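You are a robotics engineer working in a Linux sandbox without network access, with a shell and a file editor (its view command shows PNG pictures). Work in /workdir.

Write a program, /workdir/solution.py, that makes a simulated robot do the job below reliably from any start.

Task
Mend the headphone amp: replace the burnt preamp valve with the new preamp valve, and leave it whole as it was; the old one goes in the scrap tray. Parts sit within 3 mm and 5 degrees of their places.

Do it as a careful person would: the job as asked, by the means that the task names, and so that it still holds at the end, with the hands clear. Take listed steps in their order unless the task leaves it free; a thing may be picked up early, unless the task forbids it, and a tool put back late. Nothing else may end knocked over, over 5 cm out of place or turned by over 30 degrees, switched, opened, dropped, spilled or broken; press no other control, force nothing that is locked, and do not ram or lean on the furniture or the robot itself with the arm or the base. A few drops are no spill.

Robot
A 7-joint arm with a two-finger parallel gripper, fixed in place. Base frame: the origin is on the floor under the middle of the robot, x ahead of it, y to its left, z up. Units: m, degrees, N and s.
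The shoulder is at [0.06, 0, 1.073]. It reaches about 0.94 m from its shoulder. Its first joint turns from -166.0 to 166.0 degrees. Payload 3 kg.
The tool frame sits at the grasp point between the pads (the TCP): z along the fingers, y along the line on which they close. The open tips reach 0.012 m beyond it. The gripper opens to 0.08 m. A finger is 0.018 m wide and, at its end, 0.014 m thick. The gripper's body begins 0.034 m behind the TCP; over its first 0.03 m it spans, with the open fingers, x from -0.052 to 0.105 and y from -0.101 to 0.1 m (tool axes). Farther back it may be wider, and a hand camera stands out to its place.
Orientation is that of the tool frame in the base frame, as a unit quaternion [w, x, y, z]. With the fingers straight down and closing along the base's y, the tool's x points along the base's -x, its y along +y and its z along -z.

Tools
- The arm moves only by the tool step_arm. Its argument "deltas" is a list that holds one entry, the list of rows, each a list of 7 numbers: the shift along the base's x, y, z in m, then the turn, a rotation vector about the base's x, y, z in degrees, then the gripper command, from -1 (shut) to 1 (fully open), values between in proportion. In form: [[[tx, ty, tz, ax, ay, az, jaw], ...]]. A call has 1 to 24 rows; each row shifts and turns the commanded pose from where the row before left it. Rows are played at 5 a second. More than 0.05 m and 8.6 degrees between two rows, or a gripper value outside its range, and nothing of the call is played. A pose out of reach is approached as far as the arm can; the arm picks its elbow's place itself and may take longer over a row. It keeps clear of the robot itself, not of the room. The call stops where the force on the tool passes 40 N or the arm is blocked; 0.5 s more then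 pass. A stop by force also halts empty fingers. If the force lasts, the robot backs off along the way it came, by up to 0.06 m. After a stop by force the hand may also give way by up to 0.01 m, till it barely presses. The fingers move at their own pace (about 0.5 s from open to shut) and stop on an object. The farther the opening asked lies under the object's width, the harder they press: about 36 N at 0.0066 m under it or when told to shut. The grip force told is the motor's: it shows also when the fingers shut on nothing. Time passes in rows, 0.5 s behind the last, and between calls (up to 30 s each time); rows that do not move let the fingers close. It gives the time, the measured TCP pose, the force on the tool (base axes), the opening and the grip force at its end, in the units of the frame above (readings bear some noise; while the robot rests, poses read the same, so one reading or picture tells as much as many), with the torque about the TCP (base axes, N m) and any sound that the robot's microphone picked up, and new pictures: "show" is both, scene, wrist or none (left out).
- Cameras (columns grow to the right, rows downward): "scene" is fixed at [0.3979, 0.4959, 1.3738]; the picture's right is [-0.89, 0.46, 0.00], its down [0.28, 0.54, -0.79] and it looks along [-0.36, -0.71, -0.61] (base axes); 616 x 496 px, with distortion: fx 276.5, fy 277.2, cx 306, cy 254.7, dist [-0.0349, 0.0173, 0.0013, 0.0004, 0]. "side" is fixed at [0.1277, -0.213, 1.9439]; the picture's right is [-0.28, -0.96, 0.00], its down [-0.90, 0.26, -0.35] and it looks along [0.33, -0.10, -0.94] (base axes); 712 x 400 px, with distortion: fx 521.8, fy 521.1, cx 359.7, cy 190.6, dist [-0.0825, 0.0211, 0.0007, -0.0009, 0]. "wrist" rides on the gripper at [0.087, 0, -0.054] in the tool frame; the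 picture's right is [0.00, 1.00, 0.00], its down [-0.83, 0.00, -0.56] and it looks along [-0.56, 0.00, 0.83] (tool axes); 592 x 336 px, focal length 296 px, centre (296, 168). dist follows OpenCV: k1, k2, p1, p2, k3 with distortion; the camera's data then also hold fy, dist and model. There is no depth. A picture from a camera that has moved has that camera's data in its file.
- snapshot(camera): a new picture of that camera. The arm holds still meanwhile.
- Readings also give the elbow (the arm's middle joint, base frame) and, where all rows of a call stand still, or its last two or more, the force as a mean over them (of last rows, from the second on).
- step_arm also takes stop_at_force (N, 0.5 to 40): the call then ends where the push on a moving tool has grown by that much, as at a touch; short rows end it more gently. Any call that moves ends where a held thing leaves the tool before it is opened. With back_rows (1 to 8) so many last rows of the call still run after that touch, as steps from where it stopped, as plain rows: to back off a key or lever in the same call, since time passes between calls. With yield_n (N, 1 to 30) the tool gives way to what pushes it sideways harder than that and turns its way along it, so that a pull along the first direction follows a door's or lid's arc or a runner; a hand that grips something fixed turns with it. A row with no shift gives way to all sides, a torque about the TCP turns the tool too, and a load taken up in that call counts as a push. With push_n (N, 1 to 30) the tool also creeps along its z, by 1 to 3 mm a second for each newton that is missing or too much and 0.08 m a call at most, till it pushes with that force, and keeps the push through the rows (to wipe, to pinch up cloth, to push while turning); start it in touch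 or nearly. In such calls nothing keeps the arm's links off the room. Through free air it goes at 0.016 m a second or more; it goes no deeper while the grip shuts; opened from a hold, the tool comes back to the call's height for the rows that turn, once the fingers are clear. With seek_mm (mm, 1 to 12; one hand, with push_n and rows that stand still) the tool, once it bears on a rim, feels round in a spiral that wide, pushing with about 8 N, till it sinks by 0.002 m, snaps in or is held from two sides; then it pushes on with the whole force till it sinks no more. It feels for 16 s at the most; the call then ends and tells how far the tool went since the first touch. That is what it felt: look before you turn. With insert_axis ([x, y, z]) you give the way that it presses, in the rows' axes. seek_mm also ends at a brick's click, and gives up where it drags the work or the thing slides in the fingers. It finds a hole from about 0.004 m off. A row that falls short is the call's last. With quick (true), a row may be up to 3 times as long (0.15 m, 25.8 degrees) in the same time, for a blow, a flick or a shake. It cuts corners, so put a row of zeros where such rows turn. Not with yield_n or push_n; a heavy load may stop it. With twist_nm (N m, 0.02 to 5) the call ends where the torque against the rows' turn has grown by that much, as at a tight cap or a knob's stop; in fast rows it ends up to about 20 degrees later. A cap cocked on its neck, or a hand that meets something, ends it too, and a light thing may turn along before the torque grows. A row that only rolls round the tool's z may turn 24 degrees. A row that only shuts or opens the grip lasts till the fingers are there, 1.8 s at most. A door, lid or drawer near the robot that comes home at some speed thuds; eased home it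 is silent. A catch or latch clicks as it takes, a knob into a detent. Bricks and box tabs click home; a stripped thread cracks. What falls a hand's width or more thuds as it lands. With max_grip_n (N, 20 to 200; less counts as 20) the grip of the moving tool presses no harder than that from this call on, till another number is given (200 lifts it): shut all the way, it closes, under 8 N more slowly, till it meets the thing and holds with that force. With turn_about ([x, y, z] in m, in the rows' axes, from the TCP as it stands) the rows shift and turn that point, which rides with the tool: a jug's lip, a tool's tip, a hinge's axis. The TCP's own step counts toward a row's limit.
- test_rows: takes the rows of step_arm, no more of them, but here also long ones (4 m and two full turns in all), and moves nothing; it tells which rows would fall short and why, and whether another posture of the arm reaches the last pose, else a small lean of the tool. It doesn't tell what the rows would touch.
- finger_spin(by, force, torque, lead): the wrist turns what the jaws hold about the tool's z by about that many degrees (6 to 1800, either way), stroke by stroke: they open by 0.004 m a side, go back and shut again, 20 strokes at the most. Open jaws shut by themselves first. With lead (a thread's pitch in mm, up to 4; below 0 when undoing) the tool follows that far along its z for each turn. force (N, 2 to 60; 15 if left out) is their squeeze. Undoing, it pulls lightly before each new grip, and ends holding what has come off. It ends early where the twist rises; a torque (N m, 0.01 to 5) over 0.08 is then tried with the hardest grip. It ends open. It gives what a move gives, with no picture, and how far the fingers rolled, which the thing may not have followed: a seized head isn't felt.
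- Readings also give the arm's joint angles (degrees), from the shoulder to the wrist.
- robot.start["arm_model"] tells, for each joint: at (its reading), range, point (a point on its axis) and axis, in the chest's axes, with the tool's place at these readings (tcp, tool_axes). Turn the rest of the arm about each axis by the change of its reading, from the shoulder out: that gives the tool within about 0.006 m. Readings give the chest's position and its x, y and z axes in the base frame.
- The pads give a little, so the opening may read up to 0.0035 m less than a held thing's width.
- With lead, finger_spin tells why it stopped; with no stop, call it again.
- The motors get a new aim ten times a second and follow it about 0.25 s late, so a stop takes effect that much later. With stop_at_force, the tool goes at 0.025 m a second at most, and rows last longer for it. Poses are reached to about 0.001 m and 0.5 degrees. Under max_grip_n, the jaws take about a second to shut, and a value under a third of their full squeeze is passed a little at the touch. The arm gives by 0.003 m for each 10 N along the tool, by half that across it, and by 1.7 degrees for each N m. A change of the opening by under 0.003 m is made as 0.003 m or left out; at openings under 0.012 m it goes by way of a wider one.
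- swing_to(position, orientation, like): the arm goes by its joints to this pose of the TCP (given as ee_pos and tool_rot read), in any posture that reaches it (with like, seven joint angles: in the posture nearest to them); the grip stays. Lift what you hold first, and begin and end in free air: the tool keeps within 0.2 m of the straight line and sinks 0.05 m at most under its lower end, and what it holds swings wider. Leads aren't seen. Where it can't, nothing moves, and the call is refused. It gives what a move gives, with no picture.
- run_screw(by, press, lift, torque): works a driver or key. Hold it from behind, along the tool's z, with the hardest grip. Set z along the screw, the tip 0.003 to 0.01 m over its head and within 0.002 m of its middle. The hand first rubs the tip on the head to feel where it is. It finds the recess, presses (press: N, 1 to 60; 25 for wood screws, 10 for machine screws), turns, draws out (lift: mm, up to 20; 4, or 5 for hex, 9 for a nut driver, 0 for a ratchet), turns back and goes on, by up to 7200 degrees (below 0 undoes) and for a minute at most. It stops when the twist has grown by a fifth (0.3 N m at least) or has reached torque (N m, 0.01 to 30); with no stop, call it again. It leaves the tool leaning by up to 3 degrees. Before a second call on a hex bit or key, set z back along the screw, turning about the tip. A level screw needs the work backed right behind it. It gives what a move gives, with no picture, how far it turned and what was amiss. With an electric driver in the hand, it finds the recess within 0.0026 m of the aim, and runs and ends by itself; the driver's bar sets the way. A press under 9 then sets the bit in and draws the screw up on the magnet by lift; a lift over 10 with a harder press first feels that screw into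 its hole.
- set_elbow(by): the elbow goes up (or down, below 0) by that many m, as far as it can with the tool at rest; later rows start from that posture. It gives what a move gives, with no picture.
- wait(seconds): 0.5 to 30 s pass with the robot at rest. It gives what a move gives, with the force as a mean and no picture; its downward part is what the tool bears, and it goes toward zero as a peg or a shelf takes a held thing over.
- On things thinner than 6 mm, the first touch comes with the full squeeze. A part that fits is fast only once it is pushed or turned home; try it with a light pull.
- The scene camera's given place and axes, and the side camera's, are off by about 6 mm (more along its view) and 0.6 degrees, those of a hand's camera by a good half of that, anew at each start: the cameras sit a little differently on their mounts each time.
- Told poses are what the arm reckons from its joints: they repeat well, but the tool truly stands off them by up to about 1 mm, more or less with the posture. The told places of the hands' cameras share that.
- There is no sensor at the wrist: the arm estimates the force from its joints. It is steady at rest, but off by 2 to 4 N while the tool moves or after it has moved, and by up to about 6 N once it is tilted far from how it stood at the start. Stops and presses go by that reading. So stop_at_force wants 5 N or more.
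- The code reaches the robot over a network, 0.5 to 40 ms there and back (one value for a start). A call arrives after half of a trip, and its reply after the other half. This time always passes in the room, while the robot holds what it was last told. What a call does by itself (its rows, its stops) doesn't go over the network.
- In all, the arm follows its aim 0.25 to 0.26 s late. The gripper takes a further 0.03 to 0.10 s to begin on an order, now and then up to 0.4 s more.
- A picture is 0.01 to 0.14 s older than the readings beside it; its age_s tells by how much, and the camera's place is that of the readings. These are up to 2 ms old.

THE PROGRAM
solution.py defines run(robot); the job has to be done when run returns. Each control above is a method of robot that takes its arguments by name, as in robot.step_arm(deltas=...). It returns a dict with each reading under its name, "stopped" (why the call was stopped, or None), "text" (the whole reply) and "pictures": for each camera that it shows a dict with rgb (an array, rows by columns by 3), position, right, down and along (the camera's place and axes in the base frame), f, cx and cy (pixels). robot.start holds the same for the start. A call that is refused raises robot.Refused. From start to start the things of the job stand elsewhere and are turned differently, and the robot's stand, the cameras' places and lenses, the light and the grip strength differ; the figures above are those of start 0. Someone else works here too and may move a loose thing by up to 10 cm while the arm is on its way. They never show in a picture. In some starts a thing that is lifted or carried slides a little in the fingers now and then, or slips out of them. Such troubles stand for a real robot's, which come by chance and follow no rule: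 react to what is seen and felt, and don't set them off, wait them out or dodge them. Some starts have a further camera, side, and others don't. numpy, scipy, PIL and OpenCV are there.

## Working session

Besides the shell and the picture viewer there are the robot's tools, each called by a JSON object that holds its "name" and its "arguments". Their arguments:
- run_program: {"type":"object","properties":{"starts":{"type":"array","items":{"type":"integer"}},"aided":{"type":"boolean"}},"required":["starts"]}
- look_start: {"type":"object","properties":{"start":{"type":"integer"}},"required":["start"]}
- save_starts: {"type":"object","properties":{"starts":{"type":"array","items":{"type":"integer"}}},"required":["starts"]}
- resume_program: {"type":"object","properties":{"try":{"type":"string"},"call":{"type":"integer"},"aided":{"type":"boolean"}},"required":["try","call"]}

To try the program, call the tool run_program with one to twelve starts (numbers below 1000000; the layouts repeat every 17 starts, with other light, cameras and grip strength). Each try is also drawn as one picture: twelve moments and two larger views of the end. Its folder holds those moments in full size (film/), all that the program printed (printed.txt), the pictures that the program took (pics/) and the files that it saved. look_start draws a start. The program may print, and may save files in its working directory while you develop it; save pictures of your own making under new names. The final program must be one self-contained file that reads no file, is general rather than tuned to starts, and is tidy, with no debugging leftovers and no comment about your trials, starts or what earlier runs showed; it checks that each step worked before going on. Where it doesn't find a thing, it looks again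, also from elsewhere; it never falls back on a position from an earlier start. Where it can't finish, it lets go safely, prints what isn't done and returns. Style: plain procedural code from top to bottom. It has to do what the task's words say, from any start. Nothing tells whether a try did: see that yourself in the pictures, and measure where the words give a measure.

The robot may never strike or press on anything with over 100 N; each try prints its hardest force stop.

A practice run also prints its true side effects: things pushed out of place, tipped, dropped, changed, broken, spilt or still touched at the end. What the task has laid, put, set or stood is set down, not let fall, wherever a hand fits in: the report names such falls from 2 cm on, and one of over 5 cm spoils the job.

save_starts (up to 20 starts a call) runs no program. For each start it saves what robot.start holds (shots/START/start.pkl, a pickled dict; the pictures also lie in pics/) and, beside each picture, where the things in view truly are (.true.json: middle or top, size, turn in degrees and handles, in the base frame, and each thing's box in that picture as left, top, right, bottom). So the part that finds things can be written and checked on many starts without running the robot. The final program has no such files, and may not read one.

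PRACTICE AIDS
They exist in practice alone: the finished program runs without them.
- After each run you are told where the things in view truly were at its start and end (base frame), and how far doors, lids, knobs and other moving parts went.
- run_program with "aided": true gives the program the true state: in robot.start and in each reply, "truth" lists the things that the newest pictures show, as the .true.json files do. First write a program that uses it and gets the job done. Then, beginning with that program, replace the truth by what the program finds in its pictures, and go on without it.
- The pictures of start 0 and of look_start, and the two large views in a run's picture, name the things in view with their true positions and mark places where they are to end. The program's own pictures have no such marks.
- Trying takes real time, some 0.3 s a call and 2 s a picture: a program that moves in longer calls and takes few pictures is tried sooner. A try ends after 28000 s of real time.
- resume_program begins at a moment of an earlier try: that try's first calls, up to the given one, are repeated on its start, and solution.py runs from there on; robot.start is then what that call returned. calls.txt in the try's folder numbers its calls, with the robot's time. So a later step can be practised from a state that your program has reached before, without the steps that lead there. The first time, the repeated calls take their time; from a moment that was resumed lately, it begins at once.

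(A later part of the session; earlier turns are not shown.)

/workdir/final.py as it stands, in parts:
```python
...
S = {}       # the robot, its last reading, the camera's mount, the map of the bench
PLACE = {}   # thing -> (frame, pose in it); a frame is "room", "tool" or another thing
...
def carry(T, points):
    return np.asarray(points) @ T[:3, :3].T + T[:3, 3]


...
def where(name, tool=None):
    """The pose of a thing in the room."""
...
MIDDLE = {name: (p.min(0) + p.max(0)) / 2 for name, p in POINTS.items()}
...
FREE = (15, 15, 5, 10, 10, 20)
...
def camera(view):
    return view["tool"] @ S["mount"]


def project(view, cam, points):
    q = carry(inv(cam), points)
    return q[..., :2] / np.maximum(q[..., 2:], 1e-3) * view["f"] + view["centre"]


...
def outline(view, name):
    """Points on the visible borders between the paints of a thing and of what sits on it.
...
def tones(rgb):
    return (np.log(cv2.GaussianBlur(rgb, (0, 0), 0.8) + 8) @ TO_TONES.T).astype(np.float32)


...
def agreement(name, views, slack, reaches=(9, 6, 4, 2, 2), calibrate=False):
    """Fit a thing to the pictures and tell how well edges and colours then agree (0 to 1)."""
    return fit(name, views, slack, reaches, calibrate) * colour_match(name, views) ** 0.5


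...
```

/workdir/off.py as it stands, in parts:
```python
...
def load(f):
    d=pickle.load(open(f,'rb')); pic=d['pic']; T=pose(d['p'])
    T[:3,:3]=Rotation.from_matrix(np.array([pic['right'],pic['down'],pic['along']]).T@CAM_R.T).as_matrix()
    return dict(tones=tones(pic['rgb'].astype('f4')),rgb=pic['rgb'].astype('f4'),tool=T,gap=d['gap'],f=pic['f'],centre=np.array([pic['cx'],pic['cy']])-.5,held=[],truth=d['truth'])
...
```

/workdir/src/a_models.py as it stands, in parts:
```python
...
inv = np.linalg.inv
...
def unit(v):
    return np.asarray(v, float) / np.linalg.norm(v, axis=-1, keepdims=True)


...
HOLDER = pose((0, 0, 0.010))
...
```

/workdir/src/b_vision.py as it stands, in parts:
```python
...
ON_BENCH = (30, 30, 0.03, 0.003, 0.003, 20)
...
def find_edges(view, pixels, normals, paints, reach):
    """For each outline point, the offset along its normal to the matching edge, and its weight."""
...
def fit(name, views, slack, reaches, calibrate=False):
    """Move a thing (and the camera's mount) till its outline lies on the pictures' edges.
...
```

```bash
cd /workdir && awk '/ 427.5 c243/{p=1} p' runs/008_start3/log.txt | grep -v "agree amp" | head -52 | cut -c1-190; cat > sh.py <<'EOF'
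import sys,pickle,traceback
src=open('final.py').read(); exec(src)
np.set_printoptions(precision=2, suppress=True, linewidth=170)
def vload(run,n,state=True):
    d=pickle.load(open(f'{run}/v{n:03d}.pkl','rb')); d['rgb']=d['rgb'].astype('f4'); d['tones']=tones(d['rgb'])
    if state:
        PLACE.clear(); PLACE.update(d['PLACE']); S['mount']=d['mount']; S['tool']=d['tool']; S['bench colour']=d['bench']
    return d
def draw(view,names,sc=2):
    im=cv2.resize((255*(view['rgb'][...,::-1]/255)**.8).astype('u1'),None,fx=sc,fy=sc,interpolation=cv2.INTER_CUBIC)
    for k in names:
        try:
            for u in project(view,camera(view),outline(view,k)[0]): cv2.circle(im,tuple(np.round((u+.5)*sc-.5).astype(int)),0 if sc<4 else 1,(0,255,0),-1)
        except Exception: pass
    return im
def crop(view,name,sc=4,w=400,h=400,ov=True):
    im=np.pad(draw(view,[name] if ov else [],sc),((h,h),(w,w),(0,0))); c=(project(view,camera(view),carry(where(name,view['tool']),MIDDLE[name])).clip(0,[592,336])*sc).astype(int)+[w,h]
    return im[c[1]-h//2:c[1]+h//2,c[0]-w//2:c[0]+w//2]
def tile(ims,cols,out='tmp/m.png'):
    ims=list(ims)
    while len(ims)%cols: ims.append(np.zeros_like(ims[0]))
    cv2.imwrite(out,np.vstack([np.hstack(ims[i:i+cols]) for i in range(0,len(ims),cols)]))
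EOF
cat > t3.py <<'EOF'
exec(open('sh.py').read())
R='runs/008_start3'; ims=[]
for n in (17,18,29,30,16,31,32,34):
    v=vload(R,n)
    if n in (31,32): agreement('new',[vload(R,k) for k in (31,32,33)],FREE)
    ims.append(crop(v,'new',5 if n not in (30,16) else 2))
tile(ims,4)
EOF
python t3.py
```

```text
[ 427.5 c243] TROUBLE the new valve does not go down into place | tcp [ 452.2 -496.4  870.1] F [-0.5, -1.0, -1.2] gap 0.0194 gf 27.9 J [-48  30  -3 108   0  43  37]
[ 427.5 c243] locate amp
[ 436.9 c250]   found amp room [ 469.9 -502.7  805.5] lean 0.0 yaw -102.6
[ 436.9 c250]   mount [-2.9  1.9 -0.9] [-0.6  1.1 -0.1]
[ 436.9 c250] put new amp
[ 443.9 c253]   agree new [43] 0.69 col 0.61 moved [-0.3 -0.4  0.5] [-1.9  0.4  0. ] err [-0.4 -1.1 -0.8] lean 2.0/3
[ 448.7 c257]    STOP stopped in row 7: the force on the tool changed by as much as was asked; the commanded pose now lies on the ro F [-0.5, 0.3, 4.4] gap 0.0192
[ 455.9 c258]    STOP stopped in row 5: it sank and bears again, or is held from two sides; the commanded pose is now the measured o F [-2.1, -0.1, 3.2] gap 0.0192
[ 455.9 c258]   push t: 455.9 | ee_pos: [0.4482, -0.4969, 0.8395] | tool_rot: [0.015, 0.78, 0.626, 0.018] | force: [-2.1, -0.1, 3.2] | mean force: [-0.87, 0.78, 9.69] | ft_torque: [0.1, 0.04
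[ 455.9 c258]   let go new foot [ 449.8 -498.8  794.7] tcp [ 448.2 -496.9  839.5] F [-2.1, -0.1, 3.2] gap 0.0192 gf 28.7 J [-52  32   0 110   4  36  47]
[ 458.8 c260] locate new
[ 477.3 c272]   agree new [44, 45, 46] 0.71 col 0.60 moved [-1.5  2.8  1. ] [-7.2 -2.4 28.5] err [-0.2 -0.1 -0.4] lean 9.4/9
[ 477.3 c272]   found new room [ 447.  -495.3  823.5] lean 9.4 yaw -73.9
[ 477.3 c272]   plan new 2.5 0.3s [ 0.  0. 46.] tilt 0 hand 9 [-52.  29.   0. 118.   4.  24.  48.]
[ 477.3 c272] take new
[ 487.1 c276]   agree new [47] 0.67 col 0.55 moved [-0.3 -0.5  0. ] [ 0.   0.  -1.1] err [-0.5 -0.6 -0.4] lean 9.4/9
[ 495.7 c282]   lifted tcp [ 444.7 -494.2  871.8] F [0.1, -1.0, -1.4] gap 0.0192 gf 28.0 J [-50  26  -2 118   5  28  48]
[ 495.7 c282] put new board
[ 502.0 c286]   agree new [48] 0.49 col 0.38 moved [ 0.3 -0.2 -0.8] [ 0.5  1.6 -0. ] err [ 0.3 -1.1 -1. ] lean 1.6/0
[ 502.0 c286]   agree board [48] 0.86 col 0.80 moved [ 0.8 -0.1  0. ] [-0.  -0.  -0.2] 
[ 507.1 c290]   let go new foot [ 535.2 -239.3  749.3] tcp [ 535.2 -239.   797. ] F [-1.0, -0.3, 3.3] gap 0.0192 gf 27.9 J [-32  26   5 131  -6  22  -5]
[ 509.9 c292] locate new
[ 531.3 c304]   agree new [49, 50, 51] 0.50 col 0.36 moved [-0.4  0.1  0.2] [ 0.1 -0.1  0.9] err [-0.2 -0.  -0.5] lean 0.2/0
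[ 531.3 c304]   found new board [ 534.8 -239.   777.3] lean 0.2 yaw -17.2
[ 531.3 c304]   plan new 2.5 0.5s [ 0.  0. 46.] tilt 0 hand 0 [-27.  26.   0. 130.  -0.  24.  21.]
[ 531.3 c304] take new
[ 541.1 c308]   agree new [52] 0.43 col 0.31 moved [ 0.4 -0.2  0. ] [ 0.  -0.   3.8] err [ 0.2 -0.2 -0.5] lean 0.2/0
[ 549.7 c314]   lifted tcp [ 535.5 -239.1  825.3] F [-0.6, 0.0, -2.2] gap 0.0192 gf 28.1 J [-26  22  -1 131   0  27  16]
[ 549.7 c314] put new amp
[ 555.4 c318]   agree new [53] 0.69 col 0.59 moved [ 0.  -0.6 -0.1] [1.1 0.  0. ] err [-0.  -1.  -0.8] lean 1.2/0
[ 560.2 c322]    STOP stopped in row 6: the force on the tool changed by as much as was asked; the commanded pose now lies on the ro F [0.4, -0.3, 2.8] gap 0.0192
[ 569.4 c323]    STOP stopped in row 5: it sank and bears again, or is held from two sides; the commanded pose is now the measured o F [-1.4, -0.3, 1.8] gap 0.0192
[ 569.4 c323]   push t: 569.4 | ee_pos: [0.4531, -0.497, 0.8407] | tool_rot: [-0.007, 0.693, 0.72, -0.025] | force: [-1.4, -0.3, 1.8] | mean force: [-1.55, -0.38, 8.07] | ft_torque: [0.03, 0
[ 569.4 c323]   let go new foot [ 451.  -497.6  794.1] tcp [ 453.1 -497.   840.7] F [-1.4, -0.3, 1.8] gap 0.0192 gf 28.1 J [-48  33  -4 108  -2  40  38]
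[ 572.3 c325] locate new
[ 591.0 c337]   agree new [54, 55, 56] 0.55 col 0.62 moved [1.5 3.2 1.7] [-6.3  3.1 10.8] err [-1.  -1.  -0.3] lean 8.8/12
[ 591.0 c337]   found new room [ 453.8 -494.3  823.5] lean 8.8 yaw -76.8
[ 591.0 c337]   plan new 3.7 0.7s [ 0.  0. 46.] tilt 0 hand 9 [-50.  32.   0. 110. -14.  36.  54.]
[ 591.0 c337] take new
[ 601.3 c341]   agree new [57] 0.55 col 0.47 moved [ 1.   1.7 -0. ] [ -0.   -0.  -12.8] err [-0.   0.7 -0.3] lean 8.8/12
[ 609.8 c346]   lifted tcp [ 456.5 -490.6  871.3] F [-0.3, -0.8, -1.7] gap 0.0197 gf 28.4 J [-45  29  -5 109  -9  42  63]
[ 609.8 c346] put new board
[ 616.8 c350]   agree new [58] 0.51 col 0.40 moved [ 2.1 -0.3 -0.5] [-0.1 -2.6  0. ] err [ 1.  -0.5 -0.8] lean 2.7/4
[ 616.8 c350]   agree board [58] 0.88 col 0.83 moved [0.2 0.5 0. ] [ 0.  -0.   0.1] 
[ 622.0 c354]   let go new foot [ 535.8 -238.5  749.8] tcp [ 535.  -238.2  796.8] F [-0.9, 0.6, 5.1] gap 0.0197 gf 28.1 J [-30  26   3 128  -6  28 -19]
[ 625.0 c356] locate new
[ 646.4 c368]   agree new [59, 60, 61] 0.52 col 0.35 moved [-0.2 -0.4 -0.2] [ 0.1 -0.3 -4.8] err [-0.3  0.3 -0.4] lean 0.2/0
[ 646.4 c368]   found new board [ 535.7 -238.7  777.4] lean 0.2 yaw -7.6
[ 646.4 c368]   plan new 2.5 0.5s [ 0.  0. 46.] tilt 0 hand 0 [-27.  26.   0. 130.  -0.  24. -19.]
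[ 646.4 c368] take new
[ 655.2 c372]   agree new [62] 0.49 col 0.36 moved [ 0.1 -0.4 -0. ] [-0.   0.   3.8] err [-0.2 -0.2 -0.4] lean 0.2/0
[ 663.8 c378]   lifted tcp [ 535.6 -238.6  825.6] F [-0.4, -0.7, -1.5] gap 0.0197 gf 27.8 J [-27  22   0 131   0  28 -23]
```

View /workdir/tmp/m.png

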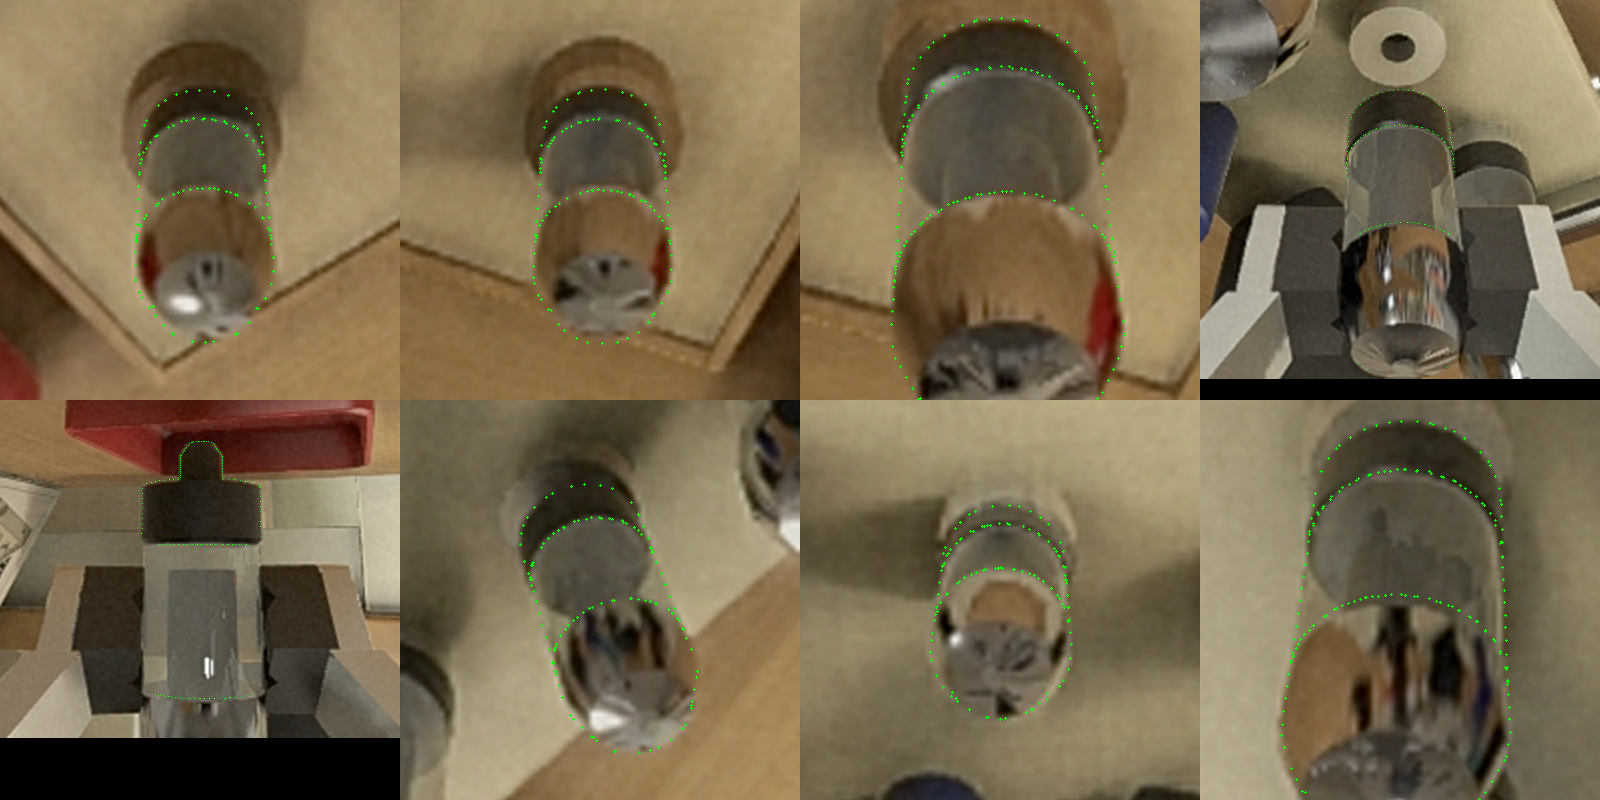

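```bash
cd /workdir && sed -n '172,179p' runs/008_start3/calls.txt | cut -c1-170; cat > solution.py <<'EOF'
import numpy as np
def run(robot):
    r=robot.start; print(r['ee_pos'],r['force'],r['finger_gap'])
    for i in range(9):
        r=robot.step_arm(deltas=[[[0,0,-0.0012,0,0,0,-1],[0,0,0,0,0,0,-1]]],**({'show':'wrist'} if i in (0,8) else {}))
        print(r['ee_pos'],r['force'],r['finger_gap'],r['stopped'],r.get('sound'),[(t['centre'],t['tilt']) for t in r.get('truth') or [] if 'new' in t['name']])
    r=robot.step_arm(deltas=[[[0,0,0,0,0,0,-0.25]]*3+[[0,0,0.02,0,0,0,-0.25]]*3],show='wrist')
    print([(t['centre'],t['tilt']) for t in r.get('truth') or [] if 'new' in t['name']])
EOF
```

```text
172 304.4 s step_arm
173 305.3 s step_arm
174 306.0 s step_arm
175 307.2 s step_arm
176 309.0 s step_arm
177 316.8 s step_arm
178 318.1 s step_arm
179 319.6 s step_arm
```

{"name": "resume_program", "arguments": {"try": "008_start3", "call": 176, "aided": true}}

```text
start 3: the program ran to its end; ended at 320 s after 10 calls; force stops 0; side effects: none; picture: runs/009_start3/film.png
truly, at the start (base frame, m): headphone amp middle [0.47, -0.503, 0.786], turned -103.0 degrees; valve shield middle [0.45, -0.498, 0.823], turned -103.0 degrees; valve guard middle [0.45, -0.498, 0.845], turned -103.0 degrees; power valve middle [0.462, -0.447, 0.829], turned -103.0 degrees; power valve middle [0.439, -0.549, 0.829], turned -103.0 degrees; new preamp valve middle [0.5, -0.252, 0.758], turned -43.0 degrees; burnt preamp valve middle [0.45, -0.498, 0.821], turned -103.0 degrees; scrap tray inside top [0.553, -0.12, 0.744], turned -91.0 degrees; valve board middle [0.535, -0.239, 0.749], turned -92.0 degrees; scrap tray middle [0.553, -0.12, 0.752],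 turned -91.0 degrees
truly, at the end (base frame, m): headphone amp middle [0.47, -0.503, 0.786], turned -103.0 degrees; valve shield middle [0.675, -0.24, 0.773], turned 30.0 degrees; valve guard middle [0.35, -0.28, 0.795], turned 135.0 degrees; power valve middle [0.462, -0.447, 0.829], turned -103.0 degrees; power valve middle [0.439, -0.549, 0.829], turned -103.0 degrees; new preamp valve middle [0.446, -0.504, 0.825], turned -171.0 degrees; burnt preamp valve middle [0.551, -0.118, 0.754], turned 14.0 degrees; scrap tray inside top [0.553, -0.12, 0.744], turned -91.0 degrees; valve board middle [0.534, -0.239, 0.749], turned -93.0 degrees; scrap tray middle [0.553, -0.12, 0.752], turned -91.0 degrees; teal band t-shirt middle [0.813, -0.671, 0.772], its own corners (two of the hem, then the upper outer ends) [[0.734, -0.675, 0.741], [0.806, -0.667, 0.741], [0.862, -0.769, 0.741], [0.758, -0.594, 0.741]], the middle of its top edge [0.897, -0.693, 0.745], 21% lying open
truly, parts that move: kitchen scale tare button slides from 0 (shut) to 2 (open) mm: -0 at the start, -0 to -0 on the way, -0 at the end; toaster browning dial turns from 0 (shut) to 250 (open) degrees: 100 at the start, 100 to 100 on the way, 100 at the end; toaster lever slides from 0 (shut) to 76 (open) mm: -0 at the start, -0 to -0 on the way, -0 at the end
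[0.4497, -0.4998, 0.844] [-1.8, 0.4, 1.9] 0.0194
[0.4497, -0.4998, 0.844] [-1.9, 0.3, 2.6] 0.0194 None None [([0.45, -0.499, 0.828], 2)]
[0.4495, -0.4999, 0.8433] [-2.1, 0.8, 4.5] 0.0194 None None [([0.45, -0.499, 0.828], 2)]
[0.4495, -0.4999, 0.843] [-2.5, 1.4, 6.5] 0.0194 None None [([0.45, -0.499, 0.827], 2)]
[0.4495, -0.4997, 0.8426] [-3.1, 2.0, 8.1] 0.0194 None None [([0.45, -0.499, 0.827], 2)]
[0.4495, -0.4997, 0.8423] [-3.5, 2.6, 10.1] 0.0194 None None [([0.45, -0.499, 0.827], 2)]
[0.4496, -0.4998, 0.8415] [-3.9, 2.6, 10.5] 0.0194 None None [([0.45, -0.499, 0.826], 2)]
[0.4496, -0.4999, 0.8412] [-4.1, 3.0, 11.7] 0.0194 None None [([0.45, -0.499, 0.826], 2)]
[0.4496, -0.5, 0.8407] [-4.4, 3.6, 13.5] 0.0194 None None [([0.45, -0.499, 0.825], 2)]
[0.4496, -0.5, 0.8403] [-4.9, 4.3, 15.5] 0.0194 None None [([0.45, -0.499, 0.825], 2)]
[([0.446, -0.504, 0.825], 14)]
```

```bash
cd /workdir && cat > solution.py <<'EOF'
import numpy as np
def run(robot):
    r=robot.start; print(r['ee_pos'],r['force'],r['finger_gap'])
    for i in range(12):
        r=robot.step_arm(deltas=[[[0,0,-0.0015,0,0,0,-1],[0,0,0,0,0,0,-1]]],**({'show':'wrist'} if i in (0,11) else {}))
        print(r['ee_pos'],r['force'],r['stopped'],r.get('sound'),[(t['centre'],t['tilt']) for t in r.get('truth') or [] if 'new' in t['name']])
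    r=robot.step_arm(deltas=[[[0,0,0,0,0,0,-0.25]]*3+[[0,0,0.02,0,0,0,-0.25]]*3],show='wrist')
    print([(t['centre'],t['tilt']) for t in r.get('truth') or [] if 'new' in t['name']])
EOF
```

```text
(no output)
```

{"name": "resume_program", "arguments": {"try": "008_start3", "call": 241, "aided": true}}

```text
start 3: the program ran to its end; ended at 432 s after 13 calls; force stops 0; side effects: none; picture: runs/010_start3/film.png
truly, at the start (base frame, m): headphone amp middle [0.47, -0.503, 0.786], turned -103.0 degrees; valve shield middle [0.45, -0.498, 0.823], turned -103.0 degrees; valve guard middle [0.45, -0.498, 0.845], turned -103.0 degrees; power valve middle [0.462, -0.447, 0.829], turned -103.0 degrees; power valve middle [0.439, -0.549, 0.829], turned -103.0 degrees; new preamp valve middle [0.5, -0.252, 0.758], turned -43.0 degrees; burnt preamp valve middle [0.45, -0.498, 0.821], turned -103.0 degrees; scrap tray inside top [0.553, -0.12, 0.744], turned -91.0 degrees; valve board middle [0.535, -0.239, 0.749], turned -92.0 degrees; scrap tray middle [0.553, -0.12, 0.752], turned -91.0 degrees
truly, at the end (base frame, m): headphone amp middle [0.47, -0.503, 0.786], turned -103.0 degrees; valve shield middle [0.675, -0.24, 0.773], turned 30.0 degrees; valve guard middle [0.35, -0.28, 0.795], turned 135.0 degrees; power valve middle [0.462, -0.447, 0.829], turned -103.0 degrees; power valve middle [0.439, -0.549, 0.829], turned -103.0 degrees; new preamp valve middle [0.451, -0.498, 0.821], turned 140.0 degrees; burnt preamp valve middle [0.551, -0.118, 0.754], turned 14.0 degrees; scrap tray inside top [0.553, -0.12, 0.744], turned -91.0 degrees; valve board middle [0.535, -0.239, 0.749], turned -93.0 degrees; scrap tray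 middle [0.553, -0.12, 0.752], turned -91.0 degrees; teal band t-shirt middle [0.813, -0.671, 0.772], its own corners (two of the hem, then the upper outer ends) [[0.734, -0.675, 0.741], [0.806, -0.667, 0.741], [0.862, -0.769, 0.741], [0.758, -0.594, 0.741]], the middle of its top edge [0.897, -0.693, 0.745], 21% lying open
[0.4507, -0.4974, 0.8428] [-0.1, 1.3, 3.4] 0.0192
[0.4507, -0.4974, 0.8423] [-0.4, 1.6, 5.0] None None [([0.451, -0.497, 0.828], 1)]
[0.4505, -0.4974, 0.842] [-1.0, 2.4, 7.2] None None [([0.451, -0.497, 0.827], 1)]
[0.4505, -0.4975, 0.8417] [-1.6, 3.2, 9.7] None None [([0.451, -0.497, 0.827], 1)]
[0.4504, -0.4973, 0.8413] [-2.0, 3.8, 11.6] None None [([0.451, -0.498, 0.827], 1)]
[0.4506, -0.4974, 0.8398] [-2.8, 4.1, 13.1] None None [([0.451, -0.498, 0.825], 1)]
[0.4507, -0.4975, 0.8394] [-3.2, 4.7, 15.4] None None [([0.451, -0.498, 0.825], 1)]
[0.4507, -0.4979, 0.839] [-3.6, 5.1, 17.2] None None [([0.451, -0.498, 0.825], 1)]
[0.4507, -0.4982, 0.8356] [-3.1, 3.2, 12.9] None None [([0.451, -0.498, 0.821], 0)]
[0.4508, -0.4983, 0.8356] [-2.1, 3.2, 15.0] None None [([0.451, -0.498, 0.821], 0)]
[0.4508, -0.4984, 0.8356] [-2.9, 4.3, 17.3] None None [([0.451, -0.498, 0.821], 0)]
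[0.4508, -0.4985, 0.8356] [-4.0, 5.5, 21.1] None None [([0.451, -0.498, 0.821], 0)]
[0.4509, -0.4986, 0.8356] [-4.5, 6.2, 23.1] None None [([0.451, -0.498, 0.821], 0)]
[([0.451, -0.498, 0.821], 0)]
```

```bash
cd /workdir && grep -n "TROUBLE\|REFUSED\|recognise new" runs/008_start3/log.txt | tail -22 | cut -c1-260 | sed -E 's/the force on the tool passed its limit at 40 N \(the readings are from after the stop\); the commanded pose is now the measured one/LIMIT/' | head -14
```

```text
17:[  81.0 c43]   recognise new [0, 1, 2, 3] [(0.55, 502, -249, 758), (0.5, 505, -253, 756), (0.38, 504, -256, 752), (0.37, 504, -255, 756)]
31:[ 157.1 c87]   recognise new [17, 18, 19] [(0.2, 531, -254, 759), (0.18, 542, -258, 750), (0.15, 542, -238, 763), (0.14, 542, -240, 754)]
88:[ 388.9 c223]   recognise new [36, 37, 38] [(0.16, 419, -334, 754), (0.14, 428, -337, 750), (0.14, 417, -333, 762), (0.13, 431, -334, 753)]
102:[ 427.5 c243] TROUBLE the new valve does not go down into place | tcp [ 452.2 -496.4  870.1] F [-0.5, -1.0, -1.2] gap 0.0194 gf 27.9 J [-48  30  -3 108   0  43  37]
163:[ 682.8 c387] TROUBLE the new valve does not go down into place | tcp [ 446.8 -499.5  871.7] F [-1.0, -0.9, -1.8] gap 0.0194 gf 28.4 J [ -53   29    1  110    2   40 -116]
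190:[ 791.8 c448]   recognise new [72, 73, 74] [(0.25, 416, -340, 762), (0.19, 414, -342, 751), (0.12, 410, -342, 753), (0.12, 437, -343, 757)]
207:[ 849.8 c481]   recognise new [77, 78, 79] [(0.0, 509, -505, 755), (0.0, 437, -478, 756), (0.0, 450, -581, 754), (0.0, 514, -500, 755)]
261:[1067.2 c611]   recognise new [97, 98, 99] [(0.1, 426, -476, 754), (0.07, 423, -471, 755), (0.04, 436, -462, 754), (0.0, 513, -510, 755)]
316:[1314.5 c742]   recognise new [117, 118, 119] [(0.0, 475, -527, 755), (0.0, 470, -527, 755), (0.0, 475, -520, 755), (0.0, 472, -537, 755)]
319:[1336.2 c755]   recognise new [120, 121, 122, 123] [(0.16, 678, 355, 745), (0.15, 680, 348, 743), (0.14, 690, 348, 746), (0.13, 735, 341, 764)]
320:[1342.8 c757] TROUBLE the arm fell short | tcp [645.7 384.  910.7] F [-10.2, -5.6, 36.5] gap 0.0799 gf 0.1 J [33 37  0 89  2 54 72]
323:[1346.6 c760] TROUBLE the arm was stopped in row 4: LIMIT | tcp [645.7 383.6 910.7] F [-2.0, -1.4, 4.1] gap 0.0799 gf 0.0 J [33 37  
326:[1350.3 c763] TROUBLE the arm was stopped in row 4: LIMIT | tcp [644.8 382.6 910.6] F [-1.2, -0.6, 4.6] gap 0.0799 gf 0.1 J [33 36  
329:[1354.1 c766] TROUBLE the arm was stopped in row 4: LIMIT | tcp [645.8 383.2 910.7] F [-0.2, -0.2, 2.0] gap 0.0799 gf 0.0 J [32 37  
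```

```bash
cd /workdir && cat > t3.py <<'EOF'
exec(open('sh.py').read())
R='runs/008_start3'
sets=[(17,18,19),(36,37,38),(49,50,51),(59,60,61)]
res={}
for ns in sets:
    V=[vload(R,n) for n in ns]; fit('board',V,ON_BENCH,(3,2,2)); PLACE['new']=('room',where('board')@HOLDER)
    for v in V:
        P,N,paints=outline(v,'new'); px=project(v,camera(v),P); off,w=find_edges(v,px,N,paints,3)
        own=carry(inv(where('new')),P); up=((project(v,camera(v),P+[0,0,.001])-px)*N).sum(1)
        rad=own*[1,1,0]; rad=unit(rad)@where('new')[:3,:3].T; out=((project(v,camera(v),P+rad*.001)-px)*N).sum(1)
        for o,ww,z,u,r,a,b in zip(off,w,own[:,2],up,out,*paints):
            zz=round(z*1000,1); key=(zz if zz in (8,18.5,41,48.5,55.6) else 'side',*sorted((a,b)))
            res.setdefault(key,[]).append((o*np.sign(r),ww,u*np.sign(r),abs(r)))
for k,v in sorted(res.items(),key=str):
    v=np.array(v)
    if len(v)>25: print(k,len(v),'w %.2f'%v[:,1].mean(),'off(out) %.2f'%np.median(v[v[:,1]>.4,0]),'px/mm up %.2f out %.2f'%(v[:,2].mean(),v[:,3].mean()))
EOF
python t3.py 2>&1 | sed 's/np.str_//g; s/np.float64//g'
```

```text
('side', ('chrome'), ('ply')) 101 w 1.00 off(out) -0.50 px/mm up 0.10 out 1.28
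('side', ('chrome'), ('table')) 34 w 1.00 off(out) -0.50 px/mm up 0.47 out 1.24
('side', ('glass'), ('ply')) 88 w 1.00 off(out) -0.95 px/mm up -0.00 out 1.24
('side', ('glass'), ('table')) 54 w 0.96 off(out) 1.03 px/mm up -0.00 out 1.19
((18.5), ('black'), ('glass')) 266 w 1.00 off(out) 0.44 px/mm up -0.46 out 1.11
((18.5), ('glass'), ('table')) 69 w 0.97 off(out) 0.62 px/mm up -0.11 out 1.18
((41.0), ('chrome'), ('glass')) 287 w 0.99 off(out) -0.21 px/mm up -0.55 out 1.18
((41.0), ('chrome'), ('ply')) 73 w 1.00 off(out) -0.52 px/mm up -0.15 out 1.28
((48.5), ('chrome'), ('ply')) 56 w 1.00 off(out) -0.50 px/mm up 0.19 out 1.29
((55.6), ('chrome'), ('ply')) 27 w 0.92 off(out) -0.74 px/mm up 0.51 out 1.22
((55.6), ('chrome'), ('table')) 113 w 0.99 off(out) -0.28 px/mm up 0.63 out 1.16
((8.0), ('black'), ('table')) 164 w 1.00 off(out) -0.04 px/mm up -0.37 out 1.10
```

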